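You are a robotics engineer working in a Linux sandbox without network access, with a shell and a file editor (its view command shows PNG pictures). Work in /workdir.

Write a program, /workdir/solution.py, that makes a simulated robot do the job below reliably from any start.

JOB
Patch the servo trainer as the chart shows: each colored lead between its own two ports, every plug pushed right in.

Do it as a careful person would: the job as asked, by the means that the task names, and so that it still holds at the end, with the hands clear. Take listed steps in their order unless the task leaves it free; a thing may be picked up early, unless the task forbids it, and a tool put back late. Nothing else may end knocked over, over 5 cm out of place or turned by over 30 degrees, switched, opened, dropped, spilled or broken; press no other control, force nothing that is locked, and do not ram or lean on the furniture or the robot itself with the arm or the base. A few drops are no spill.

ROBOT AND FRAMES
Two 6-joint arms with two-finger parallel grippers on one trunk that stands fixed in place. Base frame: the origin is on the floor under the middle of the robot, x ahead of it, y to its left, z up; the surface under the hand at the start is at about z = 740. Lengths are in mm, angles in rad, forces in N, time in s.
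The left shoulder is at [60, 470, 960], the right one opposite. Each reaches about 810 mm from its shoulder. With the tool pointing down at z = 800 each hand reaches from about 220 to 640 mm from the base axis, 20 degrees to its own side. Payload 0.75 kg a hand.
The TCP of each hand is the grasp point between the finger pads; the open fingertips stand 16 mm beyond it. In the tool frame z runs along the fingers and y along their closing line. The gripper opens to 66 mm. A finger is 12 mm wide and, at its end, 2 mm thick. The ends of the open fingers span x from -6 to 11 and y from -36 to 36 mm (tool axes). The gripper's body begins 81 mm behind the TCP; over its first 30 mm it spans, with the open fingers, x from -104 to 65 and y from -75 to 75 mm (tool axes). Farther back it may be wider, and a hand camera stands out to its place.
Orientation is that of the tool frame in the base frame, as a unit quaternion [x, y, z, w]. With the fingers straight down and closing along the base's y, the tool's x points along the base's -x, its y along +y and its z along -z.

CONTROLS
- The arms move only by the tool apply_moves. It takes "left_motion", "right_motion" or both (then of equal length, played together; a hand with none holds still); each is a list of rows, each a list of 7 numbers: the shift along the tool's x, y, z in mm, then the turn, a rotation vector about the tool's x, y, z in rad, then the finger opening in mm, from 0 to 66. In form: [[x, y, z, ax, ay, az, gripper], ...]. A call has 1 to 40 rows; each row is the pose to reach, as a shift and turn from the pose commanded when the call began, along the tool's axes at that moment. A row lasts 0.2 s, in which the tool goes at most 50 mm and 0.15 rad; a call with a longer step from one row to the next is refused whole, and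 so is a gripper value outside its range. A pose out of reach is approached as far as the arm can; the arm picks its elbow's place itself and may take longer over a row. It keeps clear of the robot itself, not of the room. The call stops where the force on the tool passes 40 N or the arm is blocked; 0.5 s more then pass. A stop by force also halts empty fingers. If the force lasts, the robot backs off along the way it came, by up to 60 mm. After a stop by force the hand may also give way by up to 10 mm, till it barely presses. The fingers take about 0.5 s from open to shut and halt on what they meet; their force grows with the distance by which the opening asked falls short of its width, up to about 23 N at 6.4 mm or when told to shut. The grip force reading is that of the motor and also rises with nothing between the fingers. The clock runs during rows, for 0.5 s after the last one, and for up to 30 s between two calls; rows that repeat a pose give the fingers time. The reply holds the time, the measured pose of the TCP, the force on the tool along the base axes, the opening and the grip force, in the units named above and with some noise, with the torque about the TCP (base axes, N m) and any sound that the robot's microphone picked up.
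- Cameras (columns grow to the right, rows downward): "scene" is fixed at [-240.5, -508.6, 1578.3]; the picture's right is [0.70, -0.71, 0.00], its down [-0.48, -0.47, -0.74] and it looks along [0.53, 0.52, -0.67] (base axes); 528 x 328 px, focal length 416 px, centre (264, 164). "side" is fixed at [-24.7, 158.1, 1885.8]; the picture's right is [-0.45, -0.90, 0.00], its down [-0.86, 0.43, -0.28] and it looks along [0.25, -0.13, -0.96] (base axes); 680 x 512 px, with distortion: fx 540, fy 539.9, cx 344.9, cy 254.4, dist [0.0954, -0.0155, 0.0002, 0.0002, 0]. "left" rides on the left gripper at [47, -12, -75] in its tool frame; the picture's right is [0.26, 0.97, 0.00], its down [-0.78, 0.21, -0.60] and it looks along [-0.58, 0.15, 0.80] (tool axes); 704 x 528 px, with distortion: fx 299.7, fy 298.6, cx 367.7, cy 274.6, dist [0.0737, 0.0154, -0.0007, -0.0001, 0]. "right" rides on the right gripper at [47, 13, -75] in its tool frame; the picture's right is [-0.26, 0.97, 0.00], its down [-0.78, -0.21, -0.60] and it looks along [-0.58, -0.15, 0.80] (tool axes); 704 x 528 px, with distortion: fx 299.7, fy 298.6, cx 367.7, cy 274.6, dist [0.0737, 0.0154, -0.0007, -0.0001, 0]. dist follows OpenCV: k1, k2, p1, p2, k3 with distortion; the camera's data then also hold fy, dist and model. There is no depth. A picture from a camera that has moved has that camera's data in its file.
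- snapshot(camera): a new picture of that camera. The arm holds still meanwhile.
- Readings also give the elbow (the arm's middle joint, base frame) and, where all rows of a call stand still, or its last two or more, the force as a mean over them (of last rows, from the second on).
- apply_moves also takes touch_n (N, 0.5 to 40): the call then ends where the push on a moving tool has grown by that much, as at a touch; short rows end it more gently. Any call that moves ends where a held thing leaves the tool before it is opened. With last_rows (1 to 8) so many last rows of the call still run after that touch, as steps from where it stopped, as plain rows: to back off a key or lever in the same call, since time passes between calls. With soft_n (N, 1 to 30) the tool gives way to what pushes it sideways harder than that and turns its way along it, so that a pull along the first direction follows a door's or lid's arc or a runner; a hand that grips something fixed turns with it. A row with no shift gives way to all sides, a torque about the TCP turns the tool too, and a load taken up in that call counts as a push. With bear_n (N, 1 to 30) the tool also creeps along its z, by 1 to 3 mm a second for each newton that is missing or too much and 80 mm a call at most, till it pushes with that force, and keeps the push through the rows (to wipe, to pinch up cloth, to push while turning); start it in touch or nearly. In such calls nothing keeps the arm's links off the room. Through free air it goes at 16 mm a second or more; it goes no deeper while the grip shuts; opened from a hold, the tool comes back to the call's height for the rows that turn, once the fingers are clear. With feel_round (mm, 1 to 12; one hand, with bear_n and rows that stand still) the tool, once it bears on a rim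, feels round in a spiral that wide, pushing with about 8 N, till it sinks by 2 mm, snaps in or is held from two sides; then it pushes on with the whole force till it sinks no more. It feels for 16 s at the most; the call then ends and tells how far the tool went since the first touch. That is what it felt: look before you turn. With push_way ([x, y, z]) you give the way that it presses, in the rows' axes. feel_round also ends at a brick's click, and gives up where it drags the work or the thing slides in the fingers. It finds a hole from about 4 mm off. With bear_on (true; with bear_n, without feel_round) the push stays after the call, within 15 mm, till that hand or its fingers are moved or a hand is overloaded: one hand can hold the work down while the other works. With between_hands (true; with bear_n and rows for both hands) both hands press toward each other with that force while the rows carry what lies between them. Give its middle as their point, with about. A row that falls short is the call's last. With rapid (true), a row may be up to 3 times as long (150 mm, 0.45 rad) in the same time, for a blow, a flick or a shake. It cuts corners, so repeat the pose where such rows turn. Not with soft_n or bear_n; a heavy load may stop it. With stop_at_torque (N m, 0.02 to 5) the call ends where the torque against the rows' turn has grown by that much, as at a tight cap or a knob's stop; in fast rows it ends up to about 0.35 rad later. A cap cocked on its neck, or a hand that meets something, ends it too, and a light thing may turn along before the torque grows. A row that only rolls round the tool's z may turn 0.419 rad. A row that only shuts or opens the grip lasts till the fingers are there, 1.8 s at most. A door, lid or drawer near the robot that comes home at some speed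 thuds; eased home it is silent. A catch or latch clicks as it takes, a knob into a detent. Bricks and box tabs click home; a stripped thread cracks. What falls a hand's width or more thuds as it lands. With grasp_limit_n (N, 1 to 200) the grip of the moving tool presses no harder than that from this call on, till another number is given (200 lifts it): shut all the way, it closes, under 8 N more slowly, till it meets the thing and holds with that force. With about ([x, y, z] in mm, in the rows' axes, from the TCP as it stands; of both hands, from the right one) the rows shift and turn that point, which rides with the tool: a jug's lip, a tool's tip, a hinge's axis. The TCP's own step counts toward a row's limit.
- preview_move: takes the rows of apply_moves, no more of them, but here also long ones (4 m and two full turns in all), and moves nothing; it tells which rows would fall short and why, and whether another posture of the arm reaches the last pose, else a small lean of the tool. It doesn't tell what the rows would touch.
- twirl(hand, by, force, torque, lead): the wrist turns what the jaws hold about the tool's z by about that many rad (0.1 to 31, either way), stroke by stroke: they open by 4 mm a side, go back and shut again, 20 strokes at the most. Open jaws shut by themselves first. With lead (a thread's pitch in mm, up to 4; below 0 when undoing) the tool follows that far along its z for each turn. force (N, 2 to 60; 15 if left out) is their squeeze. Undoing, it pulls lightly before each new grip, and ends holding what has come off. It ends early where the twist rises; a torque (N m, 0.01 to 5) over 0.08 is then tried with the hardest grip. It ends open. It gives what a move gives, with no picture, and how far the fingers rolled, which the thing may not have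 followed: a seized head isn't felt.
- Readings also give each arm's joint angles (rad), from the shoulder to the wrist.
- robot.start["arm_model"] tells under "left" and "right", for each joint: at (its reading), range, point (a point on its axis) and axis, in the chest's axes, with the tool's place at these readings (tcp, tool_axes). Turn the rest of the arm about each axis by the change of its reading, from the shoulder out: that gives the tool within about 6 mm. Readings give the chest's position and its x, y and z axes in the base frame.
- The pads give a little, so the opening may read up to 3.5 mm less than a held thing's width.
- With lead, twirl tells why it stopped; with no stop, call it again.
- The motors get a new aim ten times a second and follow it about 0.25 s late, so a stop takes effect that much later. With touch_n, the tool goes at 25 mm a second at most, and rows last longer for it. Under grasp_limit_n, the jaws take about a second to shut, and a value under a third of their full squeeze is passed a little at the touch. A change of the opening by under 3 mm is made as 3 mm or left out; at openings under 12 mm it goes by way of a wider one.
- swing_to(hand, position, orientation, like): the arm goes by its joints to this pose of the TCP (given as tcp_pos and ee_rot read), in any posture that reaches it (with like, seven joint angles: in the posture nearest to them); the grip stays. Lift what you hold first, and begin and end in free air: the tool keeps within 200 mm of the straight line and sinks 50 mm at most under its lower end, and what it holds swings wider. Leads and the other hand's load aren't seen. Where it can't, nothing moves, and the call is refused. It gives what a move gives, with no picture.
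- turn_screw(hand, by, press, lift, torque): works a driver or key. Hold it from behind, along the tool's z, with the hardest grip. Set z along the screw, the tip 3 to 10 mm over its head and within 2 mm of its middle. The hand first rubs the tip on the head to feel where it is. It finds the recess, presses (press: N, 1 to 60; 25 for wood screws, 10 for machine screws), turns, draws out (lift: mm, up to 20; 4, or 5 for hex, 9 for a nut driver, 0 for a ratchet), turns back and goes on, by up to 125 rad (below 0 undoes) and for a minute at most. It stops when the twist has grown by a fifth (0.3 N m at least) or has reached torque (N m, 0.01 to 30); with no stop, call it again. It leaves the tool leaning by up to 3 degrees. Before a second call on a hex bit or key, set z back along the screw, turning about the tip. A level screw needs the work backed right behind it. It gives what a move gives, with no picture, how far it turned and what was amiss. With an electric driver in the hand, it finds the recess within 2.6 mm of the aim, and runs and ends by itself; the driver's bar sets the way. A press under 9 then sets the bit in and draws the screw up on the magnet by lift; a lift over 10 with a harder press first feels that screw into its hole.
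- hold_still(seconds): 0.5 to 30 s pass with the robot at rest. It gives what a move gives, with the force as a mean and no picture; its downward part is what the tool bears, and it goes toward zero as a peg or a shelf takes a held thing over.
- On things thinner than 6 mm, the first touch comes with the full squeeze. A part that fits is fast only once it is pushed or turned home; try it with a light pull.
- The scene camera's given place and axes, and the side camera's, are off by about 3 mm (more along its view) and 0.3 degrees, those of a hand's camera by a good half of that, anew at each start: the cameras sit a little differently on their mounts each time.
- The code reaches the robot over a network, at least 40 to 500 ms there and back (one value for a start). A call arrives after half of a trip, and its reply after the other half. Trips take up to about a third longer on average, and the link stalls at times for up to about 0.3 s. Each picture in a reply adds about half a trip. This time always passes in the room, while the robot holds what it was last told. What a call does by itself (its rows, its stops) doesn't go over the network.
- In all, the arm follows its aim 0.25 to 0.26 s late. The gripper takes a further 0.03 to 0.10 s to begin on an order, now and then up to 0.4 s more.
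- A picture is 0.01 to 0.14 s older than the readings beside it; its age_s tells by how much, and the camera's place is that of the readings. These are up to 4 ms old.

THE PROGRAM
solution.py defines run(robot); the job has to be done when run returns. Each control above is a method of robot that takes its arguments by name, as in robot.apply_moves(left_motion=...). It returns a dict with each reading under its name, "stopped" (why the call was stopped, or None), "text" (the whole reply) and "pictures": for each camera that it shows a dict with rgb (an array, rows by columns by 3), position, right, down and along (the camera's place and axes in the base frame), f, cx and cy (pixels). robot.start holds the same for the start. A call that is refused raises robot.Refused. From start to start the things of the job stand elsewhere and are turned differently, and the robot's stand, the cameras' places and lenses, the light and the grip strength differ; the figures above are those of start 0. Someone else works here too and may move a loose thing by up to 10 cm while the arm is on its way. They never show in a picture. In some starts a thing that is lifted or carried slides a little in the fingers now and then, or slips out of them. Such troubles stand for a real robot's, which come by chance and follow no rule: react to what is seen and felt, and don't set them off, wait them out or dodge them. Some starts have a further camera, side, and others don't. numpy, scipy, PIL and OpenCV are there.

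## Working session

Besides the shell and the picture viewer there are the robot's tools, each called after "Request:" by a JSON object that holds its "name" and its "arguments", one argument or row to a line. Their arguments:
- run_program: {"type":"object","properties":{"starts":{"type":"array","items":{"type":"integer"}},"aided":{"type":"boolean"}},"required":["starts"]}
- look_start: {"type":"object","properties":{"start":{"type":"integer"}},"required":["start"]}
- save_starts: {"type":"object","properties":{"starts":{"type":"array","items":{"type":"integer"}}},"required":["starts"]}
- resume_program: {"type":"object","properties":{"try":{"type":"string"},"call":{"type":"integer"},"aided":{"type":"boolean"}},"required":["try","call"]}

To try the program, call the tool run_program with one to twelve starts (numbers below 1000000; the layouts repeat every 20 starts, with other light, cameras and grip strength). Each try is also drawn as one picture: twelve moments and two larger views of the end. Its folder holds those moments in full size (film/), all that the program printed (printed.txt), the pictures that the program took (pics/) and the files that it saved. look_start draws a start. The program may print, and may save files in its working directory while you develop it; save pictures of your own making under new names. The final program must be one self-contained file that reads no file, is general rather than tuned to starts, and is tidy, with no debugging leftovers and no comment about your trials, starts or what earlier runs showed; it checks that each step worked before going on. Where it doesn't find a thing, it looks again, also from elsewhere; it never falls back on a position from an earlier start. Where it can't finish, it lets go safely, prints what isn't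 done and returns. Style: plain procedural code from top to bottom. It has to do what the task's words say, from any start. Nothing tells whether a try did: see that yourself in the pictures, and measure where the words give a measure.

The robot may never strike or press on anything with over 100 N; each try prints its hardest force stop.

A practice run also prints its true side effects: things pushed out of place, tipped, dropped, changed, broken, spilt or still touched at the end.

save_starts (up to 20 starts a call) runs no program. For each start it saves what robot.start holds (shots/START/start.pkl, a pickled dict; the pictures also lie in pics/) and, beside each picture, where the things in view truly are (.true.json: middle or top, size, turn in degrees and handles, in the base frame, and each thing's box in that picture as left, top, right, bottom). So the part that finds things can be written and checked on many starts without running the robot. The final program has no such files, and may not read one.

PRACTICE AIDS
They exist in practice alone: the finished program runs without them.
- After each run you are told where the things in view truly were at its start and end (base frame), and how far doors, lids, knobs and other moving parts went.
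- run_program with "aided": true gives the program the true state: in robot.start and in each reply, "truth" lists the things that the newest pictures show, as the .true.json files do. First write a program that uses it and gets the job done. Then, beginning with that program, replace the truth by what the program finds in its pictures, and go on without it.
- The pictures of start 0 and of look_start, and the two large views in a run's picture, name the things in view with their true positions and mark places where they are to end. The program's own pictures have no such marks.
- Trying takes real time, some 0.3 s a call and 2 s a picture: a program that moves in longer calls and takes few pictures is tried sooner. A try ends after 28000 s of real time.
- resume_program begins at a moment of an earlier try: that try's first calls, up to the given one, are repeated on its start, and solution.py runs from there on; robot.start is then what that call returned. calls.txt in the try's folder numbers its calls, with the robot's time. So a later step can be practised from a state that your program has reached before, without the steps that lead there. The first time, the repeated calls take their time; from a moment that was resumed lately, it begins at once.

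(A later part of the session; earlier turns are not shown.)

```bash
cd /workdir; ls; ls src old runs; wc -l src/*.py; cat src/a_base.py src/b_arm.py
```

```text
c0.txt
c4.pkl
c7.txt
cal0.pkl
cal1.py
cal2.py
cal7.pkl
fit0.py
fit1.pkl
fit1.py
kin.py
layouts.pkl
lib0.py
off.py
old
pics
runs
sh.py
shots
solution.py
src
start0
t1.py
t10.py
t11.py
t12.py
t13.py
t14.py
t15.py
t16.py
t2.py
t3.py
t4.py
t5.py
t6.py
t7.py
t8.py
t9.py
trainers.pkl
v
zs.py
old:
src1
x1.py
x2.py
x3.py
x4.py
xlib.py

runs:
002_start0
003_start0
003_start7
004_start3
005_start3
006_start3
007_start3
008_start3
009_start3
010_start3
011_start5

src:
a_base.py
b_arm.py
c_trainer.py
d_hand.py
dev.py
e_plug.py
f_route.py
  143 src/a_base.py
  205 src/b_arm.py
  155 src/c_trainer.py
   59 src/d_hand.py
   28 src/dev.py
  218 src/e_plug.py
  129 src/f_route.py
  937 total
"""Patch the servo trainer as its chart shows.

Lengths are in mm, angles in rad unless a name says degrees. A pose is a 4 x 4 matrix.
The trainer's frame has its origin on the table under the middle of the row of ports,
x into the ports and z up. A plug's frame has its origin in the middle of its body and
x along its pin.
"""
import itertools

import cv2
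import numpy as np
from scipy import ndimage
from scipy.optimize import least_squares
from scipy.spatial.transform import Rotation

HANDS = ("left", "right")
OTHER = {"left": "right", "right": "left"}
SIDE = {"left": 1.0, "right": -1.0}
JOINTS = [0, 1, 3, 4, 5, 6]
TABLE_Z = 740.0

PORT_Y = 297.5 - np.cumsum([0, 70, 45, 45, 70, 45, 45, 70, 45, 70, 45, 45])
MODULES = ((0, 0), (1, 3), (4, 6), (7, 8), (9, 11))
PORT_Z = 47.0
RING_R = 8.6
PANEL_HALF = 31.05
PANEL_Z = (4.2, 80.7)
LABEL_X = (4.95, 54.5)
BOX_SIZE = (100.0, 331.0, 85.2)

S = {}


# ---------------------------------------------------------------- geometry

def pose(rot=None, pos=None):
    out = np.eye(4)
    if rot is not None:
        out[:3, :3] = rot
    if pos is not None:
        out[:3, 3] = pos
    return out


def shift(x=0.0, y=0.0, z=0.0):
    return pose(pos=[x, y, z])


def turn(axis, degrees):
    return pose(Rotation.from_euler(axis, degrees, degrees=True).as_matrix())


def twist(v):
    return pose(Rotation.from_rotvec(v[3:6]).as_matrix(), v[:3])


def untwist(t):
    return np.r_[t[:3, 3], Rotation.from_matrix(t[:3, :3]).as_rotvec()]


def inv(t):
    return pose(t[:3, :3].T, -t[:3, :3].T @ t[:3, 3])


def carry(t, points):
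    return np.asarray(points, float) @ t[:3, :3].T + t[:3, 3]


def blend(a, b, u):
    rot = Rotation.from_matrix(a[:3, :3].T @ b[:3, :3]).as_rotvec()
    return pose(a[:3, :3] @ Rotation.from_rotvec(u * rot).as_matrix(), a[:3, 3] + u * (b[:3, 3] - a[:3, 3]))


def heading(t):
    return np.degrees(np.arctan2(t[1, 0], t[0, 0]))


def wrap(degrees):
    return (degrees + 180.0) % 360.0 - 180.0


def tool_at(pos, yaw=0.0, tilt=0.0, roll=0.0):
    """The tool over pos, facing yaw, its fingers tilted forward from straight down."""
    return pose(pos=pos) @ turn("z", yaw) @ turn("x", roll) @ turn("y", 180.0 - tilt)


# ---------------------------------------------------------------- cameras

def make_view(picture):
    axes = np.array([picture["right"], picture["down"], picture["along"]], float).T
    rgb = np.asarray(picture["rgb"]).astype(np.float32)
    return {"rgb": rgb, "gray": cv2.GaussianBlur(rgb.mean(2), (0, 0), 0.7),
            "pose": pose(Rotation.from_matrix(axes).as_matrix(), picture["position"]),
            "f": np.array([picture["f"], picture.get("fy", picture["f"])], float),
            "c": np.array([picture["cx"], picture["cy"]], float),
            "dist": np.array(picture.get("dist", np.zeros(5)), float)}


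def pixels(view, cam_points):
    """Pixels of points given in the camera's frame; far outside for those not in front."""
    depth = np.maximum(cam_points[..., 2], 1e-3)
    x = np.clip(cam_points[..., 0] / depth, -2.0, 2.0)
    y = np.clip(cam_points[..., 1] / depth, -2.0, 2.0)
    k1, k2, p1, p2, k3 = view["dist"]
    r = x * x + y * y
    gain = np.maximum(1 + r * (k1 + r * (k2 + r * k3)), 0.7)
    u = x * gain + 2 * p1 * x * y + p2 * (r + 2 * x * x)
    v = y * gain + 2 * p2 * x * y + p1 * (r + 2 * y * y)
    return np.stack([u, v], -1) * view["f"] + view["c"]


def project(view, points):
    return pixels(view, carry(inv(view["pose"]), points))


def cam_rays(view, uv):
    matrix = np.array([[view["f"][0], 0, view["c"][0]], [0, view["f"][1], view["c"][1]], [0, 0, 1]])
    flat = cv2.undistortPoints(np.asarray(uv, float).reshape(-1, 1, 2), matrix, view["dist"]).reshape(-1, 2)
    return np.c_[flat, np.ones(len(flat))]


def sample(image, uv, outside=np.nan):
    uv = np.asarray(uv, np.float32)
    flat = uv.reshape(-1, 2)
    count = len(flat)
    flat = np.pad(flat, ((0, -count % 1024), (0, 0))).reshape(-1, 1024, 2)
    got = cv2.remap(image, flat, None, cv2.INTER_LINEAR, borderValue=(outside,) * 4)
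    return got.reshape((-1,) + image.shape[2:])[:count].reshape(uv.shape[:-1] + image.shape[2:])


def edge_search(image, uv, normals, span):
    """The steepest rise of image along each normal: offset, steepness, level and validity."""
    steps = np.arange(-span - 0.5, span + 0.6, 0.5)
    profile = sample(image, uv[:, None] + steps[None, :, None] * normals[:, None])
    ok = np.isfinite(profile).all(1)
    profile = np.nan_to_num(profile)
    slope = profile[:, 2:] - profile[:, :-2]
    rows = np.arange(len(uv))
    best = np.clip(slope.argmax(1), 1, slope.shape[1] - 2)
    before, peak, after = slope[rows, best - 1], slope[rows, best], slope[rows, best + 1]
    offset = steps[1:-1][best] + 0.25 * (before - after) / np.minimum(before - 2 * peak + after, -1e-6)
    return offset, peak, profile[rows, best + 1], ok & (peak >= before) & (peak >= after)


# ---------------------------------------------------------------- the arms

STIFFNESS = np.array([150e3, 200e3, 260e3, 65e3, 190e3, 30e3])


def about_z(angle):
    c, s = np.cos(angle), np.sin(angle)
    return np.array([[c, -s, 0], [s, c, 0], [0, 0, 1]])


def about_y(angle):
    c, s = np.cos(angle), np.sin(angle)
    return np.array([[c, 0, s], [0, 1, 0], [-s, 0, c]])


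def set_up_arm(hand, start):
    model = start["arm_model"][hand]
    points = np.array(model["point"], float)[JOINTS]
    at = np.array(model["at"], float)[JOINTS]
    way = np.sign(model["axis"][0][2])
    read = read_pose(hand, start)
    S[hand] = {"shoulder": points[1] + start["chest position"],
               "signs": np.array([way, 1, 1, way, 1, way]),
               "upper": (about_z(way * at[0]) @ about_y(at[1])).T @ (points[2] - points[1]) * [1, 0, 1],
               "fore": np.linalg.norm(points[4] - points[2]),
               "hand": np.linalg.norm(model["tcp"] - points[4]),
               "range": np.array(model["range"], float)[JOINTS],
               "mount": inv(read) @ make_view(start["pictures"][hand])["pose"],
               "errors": np.zeros(12), "aim": read, "way": np.zeros(6), "grip": 66.0, "lost": True}
    S[hand]["nominal mount"] = S[hand]["mount"]


def read_pose(hand, reply):
    return pose(Rotation.from_quat(reply[hand + "_ee_rot"]).as_matrix(), reply[hand + "_tcp_pos"])


def arm_chain(hand, q):
    """The tool's pose by the motors' readings q, with each joint's axis and a point on it."""
    arm = S[hand]
    a = q * arm["signs"]
    upper = about_z(a[0]) @ about_y(a[1])
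    fore = upper @ about_y(a[2]) @ about_z(a[3])
    rot = fore @ about_y(a[4]) @ about_z(a[5])
    elbow = arm["shoulder"] + upper @ arm["upper"]
    wrist = elbow + fore[:, 2] * arm["fore"]
    axes = np.array([[0, 0, 1], upper[:, 1], upper[:, 1], fore[:, 2], fore[:, 1], rot[:, 2]]) * arm["signs"][:, None]
    points = np.array([arm["shoulder"], arm["shoulder"], elbow, wrist, wrist, wrist])
    return pose(rot, wrist + rot[:, 2] * arm["hand"]), axes, points


def motor_pose(hand, q):
    return arm_chain(hand, q)[0]


def motor_joints(hand, tool):
    """The elbow-up posture that gives this pose by the motors' readings, or None."""
    arm = S[hand]
    reach = tool[:3, 3] - tool[:3, 2] * arm["hand"] - arm["shoulder"]
    upper, span = np.linalg.norm(arm["upper"]), np.linalg.norm(reach)
    bend = (span ** 2 - upper ** 2 - arm["fore"] ** 2) / (2 * upper * arm["fore"])
    if abs(bend) > 1:
        return None
    bend, kink = np.arccos(bend), np.arctan2(arm["upper"][0], arm["upper"][2])
    base = np.arctan2(reach[1], reach[0])
    lean = np.arccos(reach[2] / span) - np.arctan2(arm["fore"] * np.sin(bend), upper + arm["fore"] * np.cos(bend))
    rest = (about_z(base) @ about_y(lean + bend)).T @ tool[:3, :3]
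    return arm["signs"] * [base, lean - kink, bend + kink, np.arctan2(rest[1, 2], rest[0, 2]),
                           np.arccos(np.clip(rest[2, 2], -1, 1)), np.arctan2(rest[2, 1], -rest[2, 0])]


def true_pose(hand, q, errors=None):
    errors = S[hand]["errors"] if errors is None else errors
    return motor_pose(hand, q + errors[:6]) @ twist(errors[6:])


def joints_for(hand, tool):
    errors = S[hand]["errors"]
    q = motor_joints(hand, tool @ inv(twist(errors[6:])))
    return None if q is None else q - errors[:6]


def hand_pose(hand):
    return true_pose(hand, S[hand]["q"])


def posture(hand, tool):
    """The joints for this true pose if they keep off their limits and singular postures, else None."""
    q = joints_for(hand, tool)
    low, high = S[hand]["range"].T
    if q is None or (q < low + 0.08).any() or (q > high - 0.08).any() or q[2] < 0.75 or abs(q[3]) > 2.0 or q[4] < 0.3:
        return None
    return q


def strain(q):
    """How awkward a posture is: stretched, with a straight wrist, or rolled to the limit."""
    return 6 * max(1.25 - q[2], 0) + 8 * max(0.55 - q[4], 0) + 4 * max(abs(q[5]) - 2.7, 0)


def jacobian(hand, q):
    tool, axes, points = arm_chain(hand, q)
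    return np.cross(axes, tool[:3, 3] - points).T


def take_readings(reply):
    for hand in HANDS:
        arm = S[hand]
        coarse = np.array(reply[hand + "_joint angles"], float)[JOINTS]
        fine = motor_joints(hand, read_pose(hand, reply))
        arm["q"] = fine if fine is not None and np.abs(fine - coarse).max() < 0.01 else coarse
        arm["force"] = np.array(reply[hand + "_ft_force"], float)
        arm["opening"] = reply[hand + "_opening"]
    return reply


def drag(hand, q, way):
    """How far each motor's aim has to lead its joint to move it this way against friction and weight."""
    tool, _, points = arm_chain(hand, q)
    shoulder_arm, elbow_arm = np.linalg.norm((0.7 * points[3] + 0.3 * tool[:3, 3] - points[1:3])[:, :2], axis=1)
    low = -np.array([0.001, 0.018 + 5.4e-5 * shoulder_arm, 0.002 + 4e-5 * elbow_arm, 0.004, 0.004, 0.003])
    high = np.array([0.001, -0.003, 0.003, 0.004, 0.004, 0.003])
    return (high + low) / 2 + way * (high - low) / 2


def swing(hand, q):
    """Go by the joints; this also makes the motors' aim known."""
    arm = S[hand]
    aim = motor_pose(hand, q + drag(hand, q, 0))
    like = np.zeros(7)
    like[JOINTS] = q
    try:
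        reply = S["robot"].swing_to(hand=hand, position=aim[:3, 3].tolist(), like=like.tolist(),
                                    orientation=Rotation.from_matrix(aim[:3, :3]).as_quat().tolist())
    except S["robot"].Refused as refusal:
        say("swing refused", refusal)  #D
        return False
    take_readings(reply)
    arm["way"], arm["lost"] = np.zeros(6), bool(reply["stopped"])
    arm["aim"] = motor_pose(hand, arm["q"]) if arm["lost"] else aim
    return not arm["lost"]


def play(hand, aims, grip, **options):
    """Send the motors' aims, a pose for each row; False if the arm was stopped or fell short."""
    arm = S[hand]
    for first in range(0, len(aims), 40):
        back, part = inv(arm["aim"]), aims[first:first + 40]
        rows = [untwist(back @ aim).tolist() + [float(grip)] for aim in part]
        reply = take_readings(S["robot"].apply_moves(**{hand + "_motion": rows}, **options))
        arm["aim"], arm["grip"] = part[-1], grip
        if reply["stopped"] or "short" in reply["text"]:
            arm["aim"], arm["lost"] = motor_pose(hand, arm["q"]), True
            return False
    return True


def follow(hand, postures, grip=None, rest=1, push=(0, 0, 0)):
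    """Lead the joints through these postures, each motor's aim ahead by its drag and by the push wanted."""
    arm = S[hand]
    if any(q is None for q in postures):
        say("follow: out of reach")  #D
        return False
    if arm["lost"]:
        swing(hand, arm["q"])
    aims, before = [], arm["q"]
    for q in postures:
        moving = np.abs(q - before) > 7e-4
        arm["way"], before = np.where(moving, np.sign(q - before), arm["way"]), np.where(moving, q, before)
        aim = motor_pose(hand, q + drag(hand, q, arm["way"]) + jacobian(hand, q).T @ push / STIFFNESS)
        aims += line(aims[-1] if aims else arm["aim"], aim, 48, 0.14)
    return play(hand, aims + aims[-1:] * rest, arm["grip"] if grip is None else grip)


def line(start, goal, step, angle=0.1):
    change = untwist(inv(start) @ goal)
    count = int(max(np.linalg.norm(change[:3]) / step, np.linalg.norm(change[3:]) / angle)) + 1
    return [blend(start, goal, (k + 1) / count) for k in range(count)]


def go(hand, goal, step=10, **options):
    """Move the tool straight to a true pose nearby."""
    return follow(hand, [joints_for(hand, tool) for tool in line(hand_pose(hand), goal, step)], **options)


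def set_grip(hand, opening):
    play(hand, [S[hand]["aim"]] * 4, opening)
    return S[hand]["opening"]


def look(hand):
    """A picture of the hand's camera, placed where that camera truly is."""
    arm = S[hand]
    view = make_view(S["robot"].snapshot(camera=hand)["pictures"][hand])
    q = motor_joints(hand, view["pose"] @ inv(arm["nominal mount"]))
    if q is not None and np.abs(q - arm["q"]).max() < 0.1:
        arm["q"] = q
    view.update(hand=hand, q=arm["q"], opening=arm["opening"])
    return place_view(view)


def place_view(view):
    view["pose"] = true_pose(view["hand"], view["q"]) @ S[view["hand"]]["mount"]
    view["clear"] = clear_of_fingers(view)
    return view
```

```bash
cd /workdir; cat src/c_trainer.py src/d_hand.py
```

```text
# ---------------------------------------------------------------- the trainer

def trainer_edges():
    """Points on the printed edges, with the way from dark to light and the face's normal."""
    front, top = [-1, 0, 0], [0, 0, 1]
    rows = []
    for y in PORT_Y:
        for angle in np.arange(16) * np.pi / 8:
            out = np.array([0, np.cos(angle), np.sin(angle)])
            rows.append([np.array([0, y, PORT_Z]) + RING_R * out, -out, front])
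    for first, last in MODULES:
        high, low = PORT_Y[first] + PANEL_HALF, PORT_Y[last] - PANEL_HALF
        for y in np.linspace(low + 6, high - 6, int((high - low) / 8)):
            rows.append([[0, y, PANEL_Z[1]], [0, 0, 1], front])
            rows.append([[0, y, PANEL_Z[0]], [0, 0, -1], front])
            rows.append([[LABEL_X[0], y, BOX_SIZE[2]], [-1, 0, 0], top])
            rows.append([[LABEL_X[1], y, BOX_SIZE[2]], [1, 0, 0], top])
        for y, way in ((high, 1), (low, -1)):
            if abs(y) < PORT_Y[0]:
                for u in np.linspace(0.1, 0.9, 14):
                    rows.append([[0, y, PANEL_Z[0] + u * np.ptp(PANEL_Z)], [0, way, 0], front])
                    rows.append([[LABEL_X[0] + u * np.ptp(LABEL_X), y, BOX_SIZE[2]], [0, way, 0], top])
    return np.array(rows, float).transpose(1, 0, 2)


EDGES, EDGE_WAYS, EDGE_FACES = trainer_edges()


def edges_in_view(view, seen):
    """Pixels, normals and visibility of the edges, for the trainer's pose in the camera's frame."""
    points = carry(seen, EDGES)
    rot = seen[:3, :3].T
    uv = pixels(view, points)
    along = pixels(view, points + 0.1 * np.cross(EDGE_FACES, EDGE_WAYS) @ rot) - uv
    across = pixels(view, points + 0.1 * EDGE_WAYS @ rot) - uv
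    normals = np.c_[-along[:, 1], along[:, 0]]
    normals *= (np.sign((normals * across).sum(1)) / (np.linalg.norm(normals, axis=1) + 1e-9))[:, None]
    facing = ((EDGE_FACES @ rot) * points).sum(1) < -0.15 * np.linalg.norm(points, axis=1)
    clear = sample(view["clear"], uv, 0.0) > 0.99 if "clear" in view else np.isfinite(sample(view["gray"], uv))
    return uv, normals, facing & clear & (points[:, 2] > 20)


def track_trainer(view, seen, spans, prior=(30.0, 0.2)):
    """Fit the trainer's pose in the camera's frame to the picture's edges."""
    weights = 1.0 / np.repeat(prior, 3)
    first = seen
    for span in spans:
        uv, normals, visible = edges_in_view(view, seen)
        offset, peak, level, ok = edge_search(view["gray"], uv, normals, span)
        ok &= visible & (peak > 0.08 * level) & (peak > 2.5)
        if ok.sum() < 12:
            return {"seen": seen, "hits": 0, "share": 0.0}
        target, normals, points = (uv + offset[:, None] * normals)[ok], normals[ok], EDGES[ok]
        for _ in range(4):
            at = carry(seen, points)
            here = pixels(view, at)
            miss = ((here - target) * normals).sum(1)
            slope = np.stack([((pixels(view, at + 0.01 * e) - here) * normals).sum(1) * 100 for e in np.eye(3)], 1)
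            jac = np.c_[slope, np.cross(at, slope)]
            trust = 1 / (1 + (miss * 6 / span) ** 2) / 0.3
            info = jac.T @ (jac * trust[:, None])
            step = np.linalg.solve(info + np.diag(weights ** 2),
                                   -jac.T @ (miss * trust) - weights ** 2 * untwist(seen @ inv(first)))
            seen = twist(step) @ seen
    hits = int((np.abs(miss) < 0.7).sum())
    return {"seen": seen, "hits": hits, "share": hits / visible.sum(), "info": info}


def trainer_guesses(view, count=4):
    """Likely trainer poses: its dark labels on the white top, matched in a view from above."""
    scale = 3.0
    xs, ys = np.meshgrid(np.arange(-21, 87, scale), np.arange(-348, 349, scale), indexing="ij")
    template = ((xs > 0) & (np.abs(ys) < BOX_SIZE[1])).astype(np.float32)
    template[(xs <= 0) | (np.abs(ys) >= BOX_SIZE[1])] = 0.5
    for first, last in MODULES:
        template[(xs > LABEL_X[0]) & (xs < LABEL_X[1]) & (ys < PORT_Y[first] + PANEL_HALF)
                 & (ys > PORT_Y[last] - PANEL_HALF)] = 0.0
    template = cv2.GaussianBlur(template, (0, 0), 0.8)
    template -= cv2.GaussianBlur(template, (0, 0), 3.0)
    gx, gy = np.meshgrid(np.arange(300, 850, scale), np.arange(-650, 750, scale), indexing="ij")
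    grid = np.stack([gx, gy, np.full_like(gx, TABLE_Z + BOX_SIZE[2])], -1)
    found = []
    for yaw in np.arange(-20, 20.1, 1.0):
        frame = shift(550, 0, 0) @ turn("z", yaw) @ shift(-550, 0, 0)
        flat = np.log(sample(view["gray"], project(view, carry(frame, grid)), 60.0) + 20)
        flat = np.clip(flat - cv2.GaussianBlur(flat, (0, 0), 3.0), -0.3, 0.3)
        match = cv2.matchTemplate(flat, template, cv2.TM_CCORR)
        for _ in range(2):
            i, j = np.unravel_index(match.argmax(), match.shape)
            found.append((match[i, j], frame @ shift(gx[i, j] - xs[0, 0], gy[i, j] - ys[0, 0], TABLE_Z)))
            match[max(i - 5, 0):i + 6, max(j - 10, 0):j + 11] = -np.inf
    guesses = []
    for _, guess in sorted(found, key=lambda item: -item[0]):
        if all(np.linalg.norm(guess[:3, 3] - known[:3, 3]) > 25 for known in guesses):
            guesses.append(guess)
    return guesses[:count]


def sight_trainer(view, trainer, doubt):
    """Fit the trainer in a hand's picture; the hand may be turned by up to doubt from where it seems."""
    expected = inv(view["pose"]) @ trainer
    if doubt < 0.02:
        return track_trainer(view, expected, (5, 3, 2, 2), (3.0, 0.02))
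    _, normals, visible = edges_in_view(view, expected)
    soft = np.log(cv2.GaussianBlur(view["gray"], (0, 0), 2.5) + 15)
    slopes = np.dstack(np.gradient(soft)[::-1])
    steps = np.arange(-doubt, doubt + 1e-6, 0.016)
    turns = np.stack(np.meshgrid(steps, steps, steps[::2]), -1).reshape(-1, 3)
    pivot = inv(S[view["hand"]]["mount"])[:3, 3]
    points = carry(expected, EDGES[visible][::2]) - pivot
    moved = points @ Rotation.from_rotvec(turns).as_matrix().transpose(0, 2, 1) + pivot
    rise = (sample(slopes, pixels(view, moved), 0.0) * normals[visible][::2]).sum(-1)
    score = np.clip(rise, -0.04, 0.04).sum(1)
    fits = []
    for _ in range(10):
        best = turns[score.argmax()]
        score[np.abs(turns - best).max(1) < 0.02] = -np.inf
        seen = pose(pos=pivot) @ twist(np.r_[0, 0, 0, best]) @ pose(pos=-pivot) @ expected
        fits.append(track_trainer(view, seen, (8, 6, 6, 4, 3, 2, 2), (12.0, 0.05)))
    return max(fits, key=lambda fit: fit["hits"])


def add_sight(view, fit):
    if fit["hits"] < 60 or fit["share"] < 0.55:
        return False
    spread = 3 * np.linalg.inv(fit["info"] + np.eye(6) * 1e-4) + np.diag(np.repeat([0.25, 0.001], 3) ** 2)
    S["sights"].append({"hand": view["hand"], "q": view["q"], "seen": fit["seen"],
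                        "weight": np.linalg.cholesky(np.linalg.inv(spread)).T})
    return True


def calibrate():
    """Fit the trainer's place and each arm's joint and tool errors to all sights of the trainer."""
    arm_spread = [0.012, 0.008, 0.008, 0.04, 0.04, 0.04, 3, 3, 3, 0.01, 0.01, 0.04]
    spread = np.r_[1e3, 1e3, 2.0, 1.0, arm_spread, arm_spread]

    def placed(x):
        return pose(about_z(x[3]), [x[0], x[1], TABLE_Z + x[2]])

    def misses(x):
        out = []
        for sight in S["sights"]:
            hand = sight["hand"]
            camera = true_pose(hand, sight["q"], x[4:16] if hand == "left" else x[16:]) @ S[hand]["mount"]
            miss = sight["weight"] @ untwist(inv(camera) @ placed(x) @ inv(sight["seen"]))
            out.append(miss / (1 + miss @ miss / 40) ** 0.35)
        return np.r_[np.ravel(out), x / spread]

    trainer = S["trainer"]
    x = np.r_[trainer[:3, 3] - [0, 0, TABLE_Z], np.radians(heading(trainer)), S["left"]["errors"], S["right"]["errors"]]
    x = least_squares(misses, x, x_scale=np.minimum(spread, 5), max_nfev=12).x
    S["trainer"], S["left"]["errors"], S["right"]["errors"] = placed(x), x[4:16], x[16:]
    return np.linalg.norm(misses(x)[:-len(x)].reshape(-1, 6), axis=1)


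# ---------------------------------------------------------------- the fingers

FINGER_BLADE = [(7, 0, 16), (7, 2, 16), (-3, 0, 16), (-3, 2, 16), (12.7, 14, -12), (12, 2.7, -12), (16, 26, -35),
                (16, 5, -35), (-22, 26, -35), (-21.5, 5, -35), (-31, 7, -58), (-31, 30, -58), (16, 30, -58)]
FINGER_ROOT = [(16, 5, -35), (16, 26, -35), (24, 6, -44), (24, 29, -44), (28, 7, -54), (28, 30, -54), (27, 7, -63),
               (27, 30, -63), (18, 7, -80), (18, 30, -80), (-26, 7, -80), (-26, 30, -80), (-31, 7, -58), (-31, 30, -58)]
FINGER_EDGES = (((-2.7, -0.15, 16), (-21.3, 5.1, -35), (-1, -1, 0)), ((6.9, 1.95, 16), (12.75, 13.75, -12), (1, 1, 0)))


def on_finger(points, side, opening):
    return (np.array(points, float) + [0, opening / 2, 0]) * [1, side, 1]


def find_fingers(views):
    """Correct the camera's place on the hand by the outline of the fingers in its pictures."""
    arm, view = S[views[0]["hand"]], views[0]
    brightest = np.max([each["gray"] for each in views], axis=0)
    opening = np.mean([each["opening"] for each in views])
    points, ways, outs = [], [], []
    for side in (-1, 1):
        for tip, root, out in FINGER_EDGES:
            tip, root = on_finger([tip, root], side, opening)
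            for u in np.linspace(0.1, 0.95, 14):
                points.append(tip + u * (root - tip))
                ways.append(0.01 * (root - tip))
                outs.append(np.array(out) * [0.1, 0.1 * side, 0])
    points = np.array(points)

    def seen(at):
        return pixels(view, carry(inv(arm["nominal mount"]), at))

    along = seen(points + ways) - seen(points)
    normals = np.c_[-along[:, 1], along[:, 0]] / np.linalg.norm(along, axis=1)[:, None]
    normals *= np.sign(((seen(points + outs) - seen(points)) * normals).sum(1))[:, None]
    off = np.zeros(3)
    for span in (22, 12, 6, 3, 2):
        offset, peak, _, ok = edge_search(brightest, seen(points + off), normals, span)
        ok &= peak > 5
        target = seen(points + off) + offset[:, None] * normals
        off = least_squares(lambda x: np.r_[((seen(points + x) - target) * normals).sum(1)[ok], x * 0.05],
                            off, loss="cauchy", f_scale=span / 5).x
    if ok.sum() >= 30:
        arm["mount"] = pose(pos=-off) @ arm["nominal mount"]
    return off, ok.sum()


def clear_of_fingers(view):
    """1 where the picture is not hidden by the hand's own fingers."""
    clear = np.ones(view["gray"].shape, np.float32)
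    steps = np.linspace(0, 1, 8)[:, None]
    for side in (-1, 1):
        for part in (FINGER_BLADE, FINGER_ROOT):
            corners = carry(inv(S[view["hand"]]["mount"]), on_finger(part, side, view["opening"]))
            points = (corners[:, None, None] * steps + corners[None, :, None] * (1 - steps)).reshape(-1, 3)
            outline = cv2.convexHull(pixels(view, points[points[:, 2] > 3]).round().astype(np.int32))
            cv2.fillConvexPoly(clear, outline, 0.0)
    return cv2.erode(clear, np.ones((3, 3), np.uint8))
```

```bash
cd /workdir; cat src/e_plug.py src/f_route.py src/dev.py 2>/dev/null || cat dev.py
```

```text
# ---------------------------------------------------------------- the plugs

HUES = {"red": (3, 19, 0.35), "orange": (-42, 21, 0.3), "yellow": (-82, 16, 0.35),
        "green": (-163, 28, 0.22), "blue": (122, 25, 0.5)}
COLORS = tuple(HUES) + ("black",)
BODY_R, BODY_HALF, PIN_R, PIN_TIP, TAIL = 7.0, 17.0, 3.0, 47.0, -27.0


def ramp(x, low, high):
    return np.clip((x - low) / (high - low), 0, 1)


def chroma(rgb):
    level = np.log(np.maximum(rgb, 0) + 6)
    return np.stack([level[..., 0] - level[..., 1], level[..., 2] - level[..., 1]], -1)


def color_shares(tint, shade):
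    """How much a tint and a brightness, both relative to the ground, look like each lead's color."""
    strength = np.hypot(tint[..., 0], tint[..., 1])
    hue = np.degrees(np.arctan2(tint[..., 1], tint[..., 0]))
    shares = {color: ramp(np.abs(wrap(hue - middle)), width + 4, width - 4) * ramp(strength, 0.6 * least, 1.4 * least)
              for color, (middle, width, least) in HUES.items()}
    shares["black"] = (ramp(shade, 0.7, 0.45) * ramp(tint[..., 1] - tint[..., 0], -0.06, 0.12)
                       * ramp(strength, 0.75, 0.55) * (1 - shares["green"]))
    return shares


def ground_points(view, height):
    """Where the rays of every fourth pixel meet a level plane, in the trainer's frame."""
    rows, columns = view["gray"].shape
    uv = np.stack(np.meshgrid(np.arange(0, columns, 4), np.arange(0, rows, 4)), -1)
    camera = inv(S["trainer"]) @ view["pose"]
    rays = cam_rays(view, uv) @ camera[:3, :3].T
    reach = (height - camera[2, 3]) / np.minimum(rays[:, 2], -1e-3)
    return uv, (camera[:3, 3] + rays * reach[:, None]).reshape(uv.shape[:2] + (3,))


def add_colors(view):
    """Add a mask for each lead's color to the view, judged against the table in it."""
    if "masks" in view:
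        return
    rgb = cv2.GaussianBlur(view["rgb"], (0, 0), 0.6)
    tint = chroma(rgb)
    uv, ground = ground_points(view, 0.0)
    table = (ground[..., 0] > -270) & (ground[..., 0] < -15) & (np.abs(ground[..., 1]) < 520)
    u, v = uv[table & (view["clear"][::4, ::4] > 0)].T
    key = "table " + view["hand"]
    if len(u) > 300:
        lit = view["gray"][v, u] >= np.percentile(view["gray"][v, u], 50)
        S[key] = np.median(tint[v[lit], u[lit]], axis=0), np.median(view["gray"][v[lit], u[lit]])
    view["tint"], view["shade"] = tint - S[key][0], rgb.mean(2) / S[key][1]
    view["masks"] = {color: share.astype(np.float32) for color, share in color_shares(view["tint"], view["shade"]).items()}


def plug_outline(eye):
    """Points of a plug's outline as seen from eye, with their outward ways and the part they lie on."""
    toward = np.arctan2(eye[2], eye[1])
    away = np.hypot(eye[1], eye[2])
    rows = []

    def radial(angle):
        return np.array([0, np.cos(angle), np.sin(angle)])

    for part, radius, stations in ((0, BODY_R, np.linspace(-15, 15, 12)), (2, PIN_R, np.linspace(22, PIN_TIP - 3, 8))):
        half = np.arccos(min(radius / away, 1.0))
        for side in (-1, 1):
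            out = radial(toward + side * half)
            rows += [[[x, 0, 0] + radius * out, out, [1, 0, 0], [part] * 3] for x in stations]
    for end in (-1, 1):
        facing = end * eye[0] > BODY_HALF
        for angle in toward + facing * np.pi + np.linspace(-1.2, 1.2, 13):
            rows.append([[end * BODY_HALF, 0, 0] + BODY_R * radial(angle), [end, 0, 0], radial(angle + np.pi / 2), [1] * 3])
    points, outs, ways, parts = np.array(rows, float).transpose(1, 0, 2)
    parts = parts[:, 0]
    rays = points - eye
    nearest = points - rays * ((points[:, 1:] * rays[:, 1:]).sum(1) / (rays[:, 1:] ** 2).sum(1))[:, None]
    crossing = np.hypot(nearest[:, 1], nearest[:, 2])
    hidden = (parts == 1) & (crossing < 4.8) & ((points[:, 0] < 0) | (eye[0] > BODY_HALF))
    entry = points[:, 0] - rays[:, 0] * BODY_R / away
    hidden |= (parts == 2) & (entry < BODY_HALF + 2)
    return points[~hidden], outs[~hidden], ways[~hidden], parts[~hidden]


def outline_in_view(view, color, plug, span):
    """Match a plug's outline to the picture: points, their target pixels, normals, and how many were in sight."""
    points, outs, ways, parts = plug_outline((inv(plug) @ view["pose"])[:3, 3])
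    uv = project(view, carry(plug, points))
    along = project(view, carry(plug, points + 0.1 * ways)) - uv
    normals = np.c_[-along[:, 1], along[:, 0]] / (np.linalg.norm(along, axis=1)[:, None] + 1e-9)
    normals *= np.sign(((project(view, carry(plug, points + 0.1 * outs)) - uv) * normals).sum(1))[:, None]
    clear = sample(view["clear"], uv, 0.0) > 0.99
    offset, peak, _, ok = edge_search(-view["masks"][color], uv, normals, span)
    ok &= clear & (peak > 0.12) & (parts < 2)
    if span <= 3:
        steps = np.arange(-3.5, 3.6, 0.5)
        start = uv + np.where(ok, offset, 0)[:, None] * normals
        profile = np.nan_to_num(sample(view["rgb"], start[:, None] + steps[None, :, None] * normals[:, None]))
        slope = ndimage.gaussian_filter1d(np.linalg.norm(profile[:, 2:] - profile[:, :-2], axis=2), 1.0, axis=1)
        best = slope[:, 2:-2].argmax(1) + 2
        before, peak, after = (slope[np.arange(len(uv)), best + k] for k in (-1, 0, 1))
        sharp = (peak >= before) & (peak >= after) & (peak > 3)
        fine = steps[1:-1][best] + 0.25 * (before - after) / np.minimum(before - 2 * peak + after, -1e-6)
        offset = np.where(ok, offset, 0) + np.where(sharp, fine, 0)
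        ok |= clear & sharp & (parts == 2) & (peak > 8)
    return points[ok], (uv + offset[:, None] * normals)[ok], normals[ok], parts[ok], int((clear & (parts < 2)).sum())


def fit_plug(views, color, first, spread, spans, plug=None):
    """Fit a plug's pose to its outline; spread is the doubt of first along x, y, z, in pitch and in yaw."""
    plug = first if plug is None else plug
    weights = 1.0 / np.array(spread, float)
    free = [0, 1, 2, 4, 5]
    for span in spans:
        matches = [(view,) + outline_in_view(view, color, plug, span) for view in views]
        parts = np.concatenate([match[4] for match in matches])
        for _ in range(3):
            miss, jac = [], []
            for view, points, target, normals, _, _ in matches:
                here = project(view, carry(plug, points))
                slope = np.stack([((project(view, carry(plug, points + 0.01 * e)) - here) * normals).sum(1) * 100
                                  for e in np.eye(3)], 1)
                miss.append(((here - target) * normals).sum(1))
                jac.append(np.c_[slope, np.cross(points, slope)][:, free])
            miss, jac = np.concatenate(miss), np.concatenate(jac)
            trust = np.where(parts == 2, 0.4, 1.0) / (1 + (miss * 3 / span) ** 2) / (0.3 * span)
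            info = jac.T @ (jac * trust[:, None]) + np.diag(weights ** 2)
            step = np.zeros(6)
            step[free] = np.linalg.solve(info, -jac.T @ (miss * trust) - weights ** 2 * untwist(inv(first) @ plug)[free])
            plug = plug @ twist(step)
    good = (np.abs(miss) < 1.3) & (parts < 2)
    return {"pose": plug, "color": color, "hits": int(good.sum()), "ends": int((good & (parts == 1)).sum()),
            "share": good.sum() / max(sum(match[5] for match in matches), 1), "info": info}


def behind_trainer(view, points):
    """Which points (in the trainer's frame) the trainer hides from the camera, or has right behind them."""
    eye = (inv(S["trainer"]) @ view["pose"])[:3, 3]
    low, high = np.array([0, -BOX_SIZE[1], 0]), np.array(BOX_SIZE)
    rays = points - eye
    rays = np.where(np.abs(rays) < 1e-6, 1e-6, rays)
    a, b = (low - eye) / rays, (high - eye) / rays
    return np.minimum(a, b).max(-1) < np.maximum(a, b).min(-1)


def plugs_on_table(view, colors=COLORS):
    """The plugs that lie on the table in this picture, in the base frame."""
    add_colors(view)
    scale = 1.5
    eye = (inv(S["trainer"]) @ view["pose"])[:3, 3]
    x, y = np.meshgrid(np.arange(max(-330, eye[0] - 450), min(130, eye[0] + 450), scale),
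                       np.arange(eye[1] - 450, eye[1] + 450, scale), indexing="ij")
    grid = np.stack([x, y, np.full_like(x, BODY_R)], -1)
    uv = project(view, carry(S["trainer"], grid))
    usable = (sample(view["clear"], uv, 0.0) > 0.5) & (np.hypot(x - eye[0], y - eye[1]) < 2.2 * eye[2])
    boxed = behind_trainer(view, grid)
    along, across = np.meshgrid(np.arange(-15, 15.1, 3), np.arange(-5, 5.1, 2.5))
    body = np.c_[along.ravel(), across.ravel()]
    flanks = np.array([(a, b) for a in np.arange(-15, 15.1, 5) for b in (-12.0, 12.0)])
    shoulders = np.array([(a, b) for a in (-26.0, 26.0) for b in (-7.0, 7.0)])
    plugs = []
    for color in colors:
        flat = sample(view["masks"][color], uv, 0.0) * (usable & ~boxed if color == "black" else usable)
        thick = cv2.GaussianBlur(flat, (0, 0), 4.0 / scale)
        for _ in range(8):
            i, j = np.unravel_index(thick.argmax(), thick.shape)
            if thick[i, j] < 0.55:
                break
            thick[np.hypot(x - x[i, j], y - y[i, j]) < 22] = 0
            poses = np.stack(np.meshgrid(np.arange(-10, 11), np.arange(-10, 11), np.arange(0, 180, 7.5)), -1).reshape(-1, 3)
            cos, sin = np.cos(np.radians(poses[:, 2:])), np.sin(np.radians(poses[:, 2:]))

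            def filled(marks):
                return sample(flat, np.stack([j + poses[:, 1:2] + (sin * marks[:, 0] + cos * marks[:, 1]) / scale,
                                              i + poses[:, :1] + (cos * marks[:, 0] - sin * marks[:, 1]) / scale], -1), 0.0).mean(1)

            score = filled(body) - 0.6 * filled(flanks) - 0.3 * filled(shoulders)
            di, dj, yaw = poses[score.argmax()]
            if score.max() < 0.35:
                continue
            guess = S["trainer"] @ shift(x[i, j] + di * scale, y[i, j] + dj * scale, BODY_R) @ turn("z", yaw)
            plug = settle_plug(view, color, guess)
            if plug and all(np.linalg.norm(plug["pose"][:3, 3] - known["pose"][:3, 3]) > 12 for known in plugs):
                plugs.append(plug)
    return plugs


def cord_score(view, color, plug):
    """How much the picture shows a cord behind this plug and none of its color where its pin would be."""
    def band(stations, width):
        marks = np.array([[[a, b, 0] for b in np.linspace(-width, width, 9)] for a in stations])
        uv = project(view, carry(plug, marks))
        seen = sample(view["clear"], uv[:, 4], 0.0) > 0.5
        return sample(view["masks"][color], uv, 0.0), seen

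    behind, seen_behind = band(np.arange(-26, -46, -2.0), 5)
    ahead, seen_ahead = band(np.arange(26, 46, 2.0), 5)
    score = (behind.max(1) - 0.5) @ seen_behind / 10 - (ahead.max(1) - 0.5) @ seen_ahead / 10
    if color == "black":
        behind, seen_behind = band(np.arange(-56, -76, -2.0), 14)
        ahead, seen_ahead = band(np.arange(56, 76, 2.0), 14)
        score += (behind.max(1) - 0.5) @ seen_behind / 10 - (ahead.max(1) - 0.5) @ seen_ahead / 10
    return score


def settle_plug(view, color, guess):
    """Fit a plug lying on the table and tell which way its pin points."""
    size = view["f"][0] / np.linalg.norm(guess[:3, 3] - view["pose"][:3, 3])
    spread = (10, 10, 1.5, 0.03, 0.3)
    plug = fit_plug([view], color, guess, spread, (max(int(5 * size), 4), max(int(3 * size), 4), 4))["pose"]
    score = cord_score(view, color, plug)
    if score < 0:
        plug, guess = plug @ turn("z", 180), guess @ turn("z", 180)
    fit = fit_plug([view], color, guess, spread, (4, 3, 2), plug)
    fit.update(sure=abs(score), size=size, view=view)
    return fit if fit["hits"] >= 16 and fit["share"] > 0.55 else None



# ---------------------------------------------------------------- keeping clear

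FINGER_SECTIONS = np.array([(-80, -26, 18, 7, 30), (-55, -31, 28, 7, 30), (-35, -22, 16, 5, 26), (0, -9, 10, 1.5, 10),
                            (16, -3, 7, 0, 2)])
HAND_BLOCKS = (((-40, -75, -110), (28, 75, -75)), ((35, -28, -100), (62, 28, -68)),
               ((-118, -22, -140), (-40, 22, -85)), ((-40, -45, -200), (40, 45, -110)))
FIXTURES = (((0, -BOX_SIZE[1], -10), BOX_SIZE), ((52, -300, 0), (106, -247, 122)), ((135, -600, 0), (400, 600, 300)))
STAND_X, STAND_Z = 180.0, 840.0


def block_points(low, high, step):
    axes = [np.linspace(a, b, int((b - a) / step) + 2) for a, b in zip(low, high)]
    return np.stack(np.meshgrid(*axes), -1).reshape(-1, 3)


def finger_points():
    rows = []
    for z in np.linspace(-80, 16, 17):
        front, back, inner, outer = (np.interp(z, FINGER_SECTIONS[:, 0], column) for column in FINGER_SECTIONS.T[1:])
        rows += [(x, y, z) for x in np.linspace(front, back, 4) for y in (inner, outer)]
    return np.array(rows)


BODY_POINTS = np.concatenate([block_points(low, high, 15) for low, high in HAND_BLOCKS])
FINGER_POINTS = finger_points()


def box_distance(points, low, high):
    beyond = np.maximum(np.subtract(low, points), np.subtract(points, high))
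    return (np.linalg.norm(np.maximum(beyond, 0), axis=1) + np.minimum(beyond.max(1), 0)).min(initial=50.0)


def plugged_box(port):
    return (TAIL - BODY_HALF - 4, PORT_Y[port] - 8, PORT_Z - 8), (0, PORT_Y[port] + 8, PORT_Z + 8)


def clearance(hand, q, opening, floor=-5.0):
    """The hand's least distance from the trainer, the plugs in it and the stand, and its fingers' from floor."""
    fingers = np.r_[on_finger(FINGER_POINTS, 1, opening), on_finger(FINGER_POINTS, -1, opening)]
    points, tool = np.r_[fingers, BODY_POINTS], true_pose(hand, q)
    local = carry(inv(S["trainer"]) @ tool, points)
    gaps = [local[:len(fingers), 2].min() - floor, local[len(fingers):, 2].min() - 18]
    near = local[(local[:, 0] > -80) & (local[:, 2] < 320)]
    gaps += [box_distance(near, *box) for box in FIXTURES + tuple(plugged_box(port) for port in S["plugged"])]
    for frame in (tool, motor_pose(hand, q)):
        placed = carry(frame, points)
        gaps.append(np.maximum(placed[:, 0] - STAND_X, placed[:, 2] - STAND_Z).min())
    return min(gaps)


def route(hand, start, goal, lift, step):
    """Postures from start to goal: the wrist's joints turn evenly while the TCP goes over an arch of this height."""
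    first, last = motor_pose(hand, start)[:3, 3], motor_pose(hand, goal)[:3, 3]
    turning = np.abs(goal - start)[3:].sum()
    count = int(max((np.linalg.norm(last - first) + 2 * lift) / step, turning / 0.14)) + 2
    q, path = start, []
    for u in np.arange(1, count) / count:
        point = first + u * (last - first) + [0, 0, lift * np.sin(np.pi * u) ** 0.5]
        q = np.r_[q[:3], (start + u * (goal - start))[3:]]
        for _ in range(5):
            miss = point - motor_pose(hand, q)[:3, 3]
            jac = jacobian(hand, q)[:, :3]
            q[:3] += np.clip(np.linalg.solve(jac.T @ jac + 100 * np.eye(3), jac.T @ miss), -0.2, 0.2)
            q[2] = np.clip(q[2], 0.6, 2.9)
        path.append(q)
    return path + [goal]


def best_route(hand, start, goal, opening, step=40):
    """The lowest route that keeps clear, with its least clearance."""
    wanted = min(clearance(hand, start, opening, 20), clearance(hand, goal, opening, 20), 15) - 1
    best = None
    for lift in (0, 25, 60, 120, 180):
        path = route(hand, start, goal, lift, step)
        least = min(clearance(hand, q, opening, 20) for q in path)
        if best is None or least > best[1]:
            best = path, least
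        if least >= wanted:
            break
    return best


def parking(hand):
    return joints_for(hand, tool_at([290, SIDE[hand] * 490, 1030], 0, 10))


def rise(hand):
    """Draw the hand straight up from wherever it is low."""
    here = hand_pose(hand)
    height = TABLE_Z + 110 - here[2, 3]
    if height > 10:
        go(hand, shift(0, 0, height) @ here, 15, rest=0)


def travel(hand, goal, grip):
    """Take an empty hand to a posture, once the other hand is out of the way."""
    other = OTHER[hand]
    if np.abs(S[other]["q"] - parking(other)).max() > 0.2:
        rise(other)
        if not follow(other, best_route(other, S[other]["q"], parking(other), 66)[0], rest=0):
            swing(other, parking(other))
    for _ in range(2):
        path, least = best_route(hand, S[hand]["q"], goal, max(grip, S[hand]["opening"]))
        if least > 0 and follow(hand, path, grip):
            return True
        say("travel failed", least)  #D
        rise(hand)
        if not follow(hand, best_route(hand, S[hand]["q"], parking(hand), 66)[0], grip):
            swing(hand, parking(hand))
    return False


def look_at(point, distance, tilts=(-7, 8, 22), yaws=(0,), hands=HANDS):
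    """A picture with this point of the trainer's frame in its clear part, from the handiest side, or None."""
    point = carry(S["trainer"], point)
    options = []
    for hand, share, tilt, yaw, roll in itertools.product(hands, (1.0, 0.8, 0.65), tilts, yaws, (0, 15, 30)):
        tool = tool_at(np.zeros(3), yaw, tilt, -SIDE[hand] * roll) @ turn("z", SIDE[hand] * 15)
        tool[:3, 3] = point - carry(tool @ S[hand]["mount"], np.array([0, -0.51, 0.86]) * distance * share)
        q = posture(hand, tool)
        if q is not None:
            cost = strain(q) + 10 * (1 - share) + abs(tilt - tilts[0]) / 15 + roll / 15 + abs(yaw - yaws[0]) / 30
            options.append((cost + np.abs(q - S[hand]["q"])[:3].max(), hand, q))
    for _, hand, q in sorted(options, key=lambda option: option[0]):
        if clearance(hand, q, 66, 60) > 15:
            return look(hand) if travel(hand, q, 66) else None
    return None

import pickle,time as _time
np.set_printoptions(suppress=True,linewidth=200,precision=1)
LOG=[]
_f=open('log.txt','w')
def say(*a):
    print(f"[{S.get('calls',0)} {S.get('t',0):.0f}s]",*a,file=_f);_f.flush()
def wrap_robot(robot):
    class W: pass
    w=W();w.Refused=robot.Refused;w.start=robot.start
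    def mk(n):
        def f(**k):
            r=getattr(robot,n)(**k);S['calls']=S.get('calls',0)+1;S['t']=r.get('time',S.get('t',0))
            LOG.append((n,k,{a:b for a,b in r.items() if a!='pictures'}))
            if r.get('stopped') or 'short' in r['text']: say('STOP',r['stopped'],[l for l in r['text'].split('\n') if not l.startswith(('left_','right_','chest','time'))])
            return r
        return f
    for n in ('apply_moves','snapshot','swing_to','hold_still','preview_move'): setattr(w,n,mk(n))
    return w
VIEWS=[]
_look=look
def look(hand):
    v=_look(hand);VIEWS.append({**{k:x for k,x in v.items() if k not in('rgb','gray','clear')},'rgb':v['rgb'].astype(np.uint8),'call':S['calls']});return v
def dump():
    pickle.dump((LOG,VIEWS,{k:v for k,v in S.items() if k!='robot'}),open('log.pkl','wb'))
def resume(robot,path):
    S.update(pickle.load(open('/workdir/runs/'+path+'/log.pkl','rb'))[2]);S['robot']=wrap_robot(robot)
def extra(r): return [l for l in r['text'].split('\n') if not l.startswith(('left_','right_','chest','time','left j','right j'))]
```

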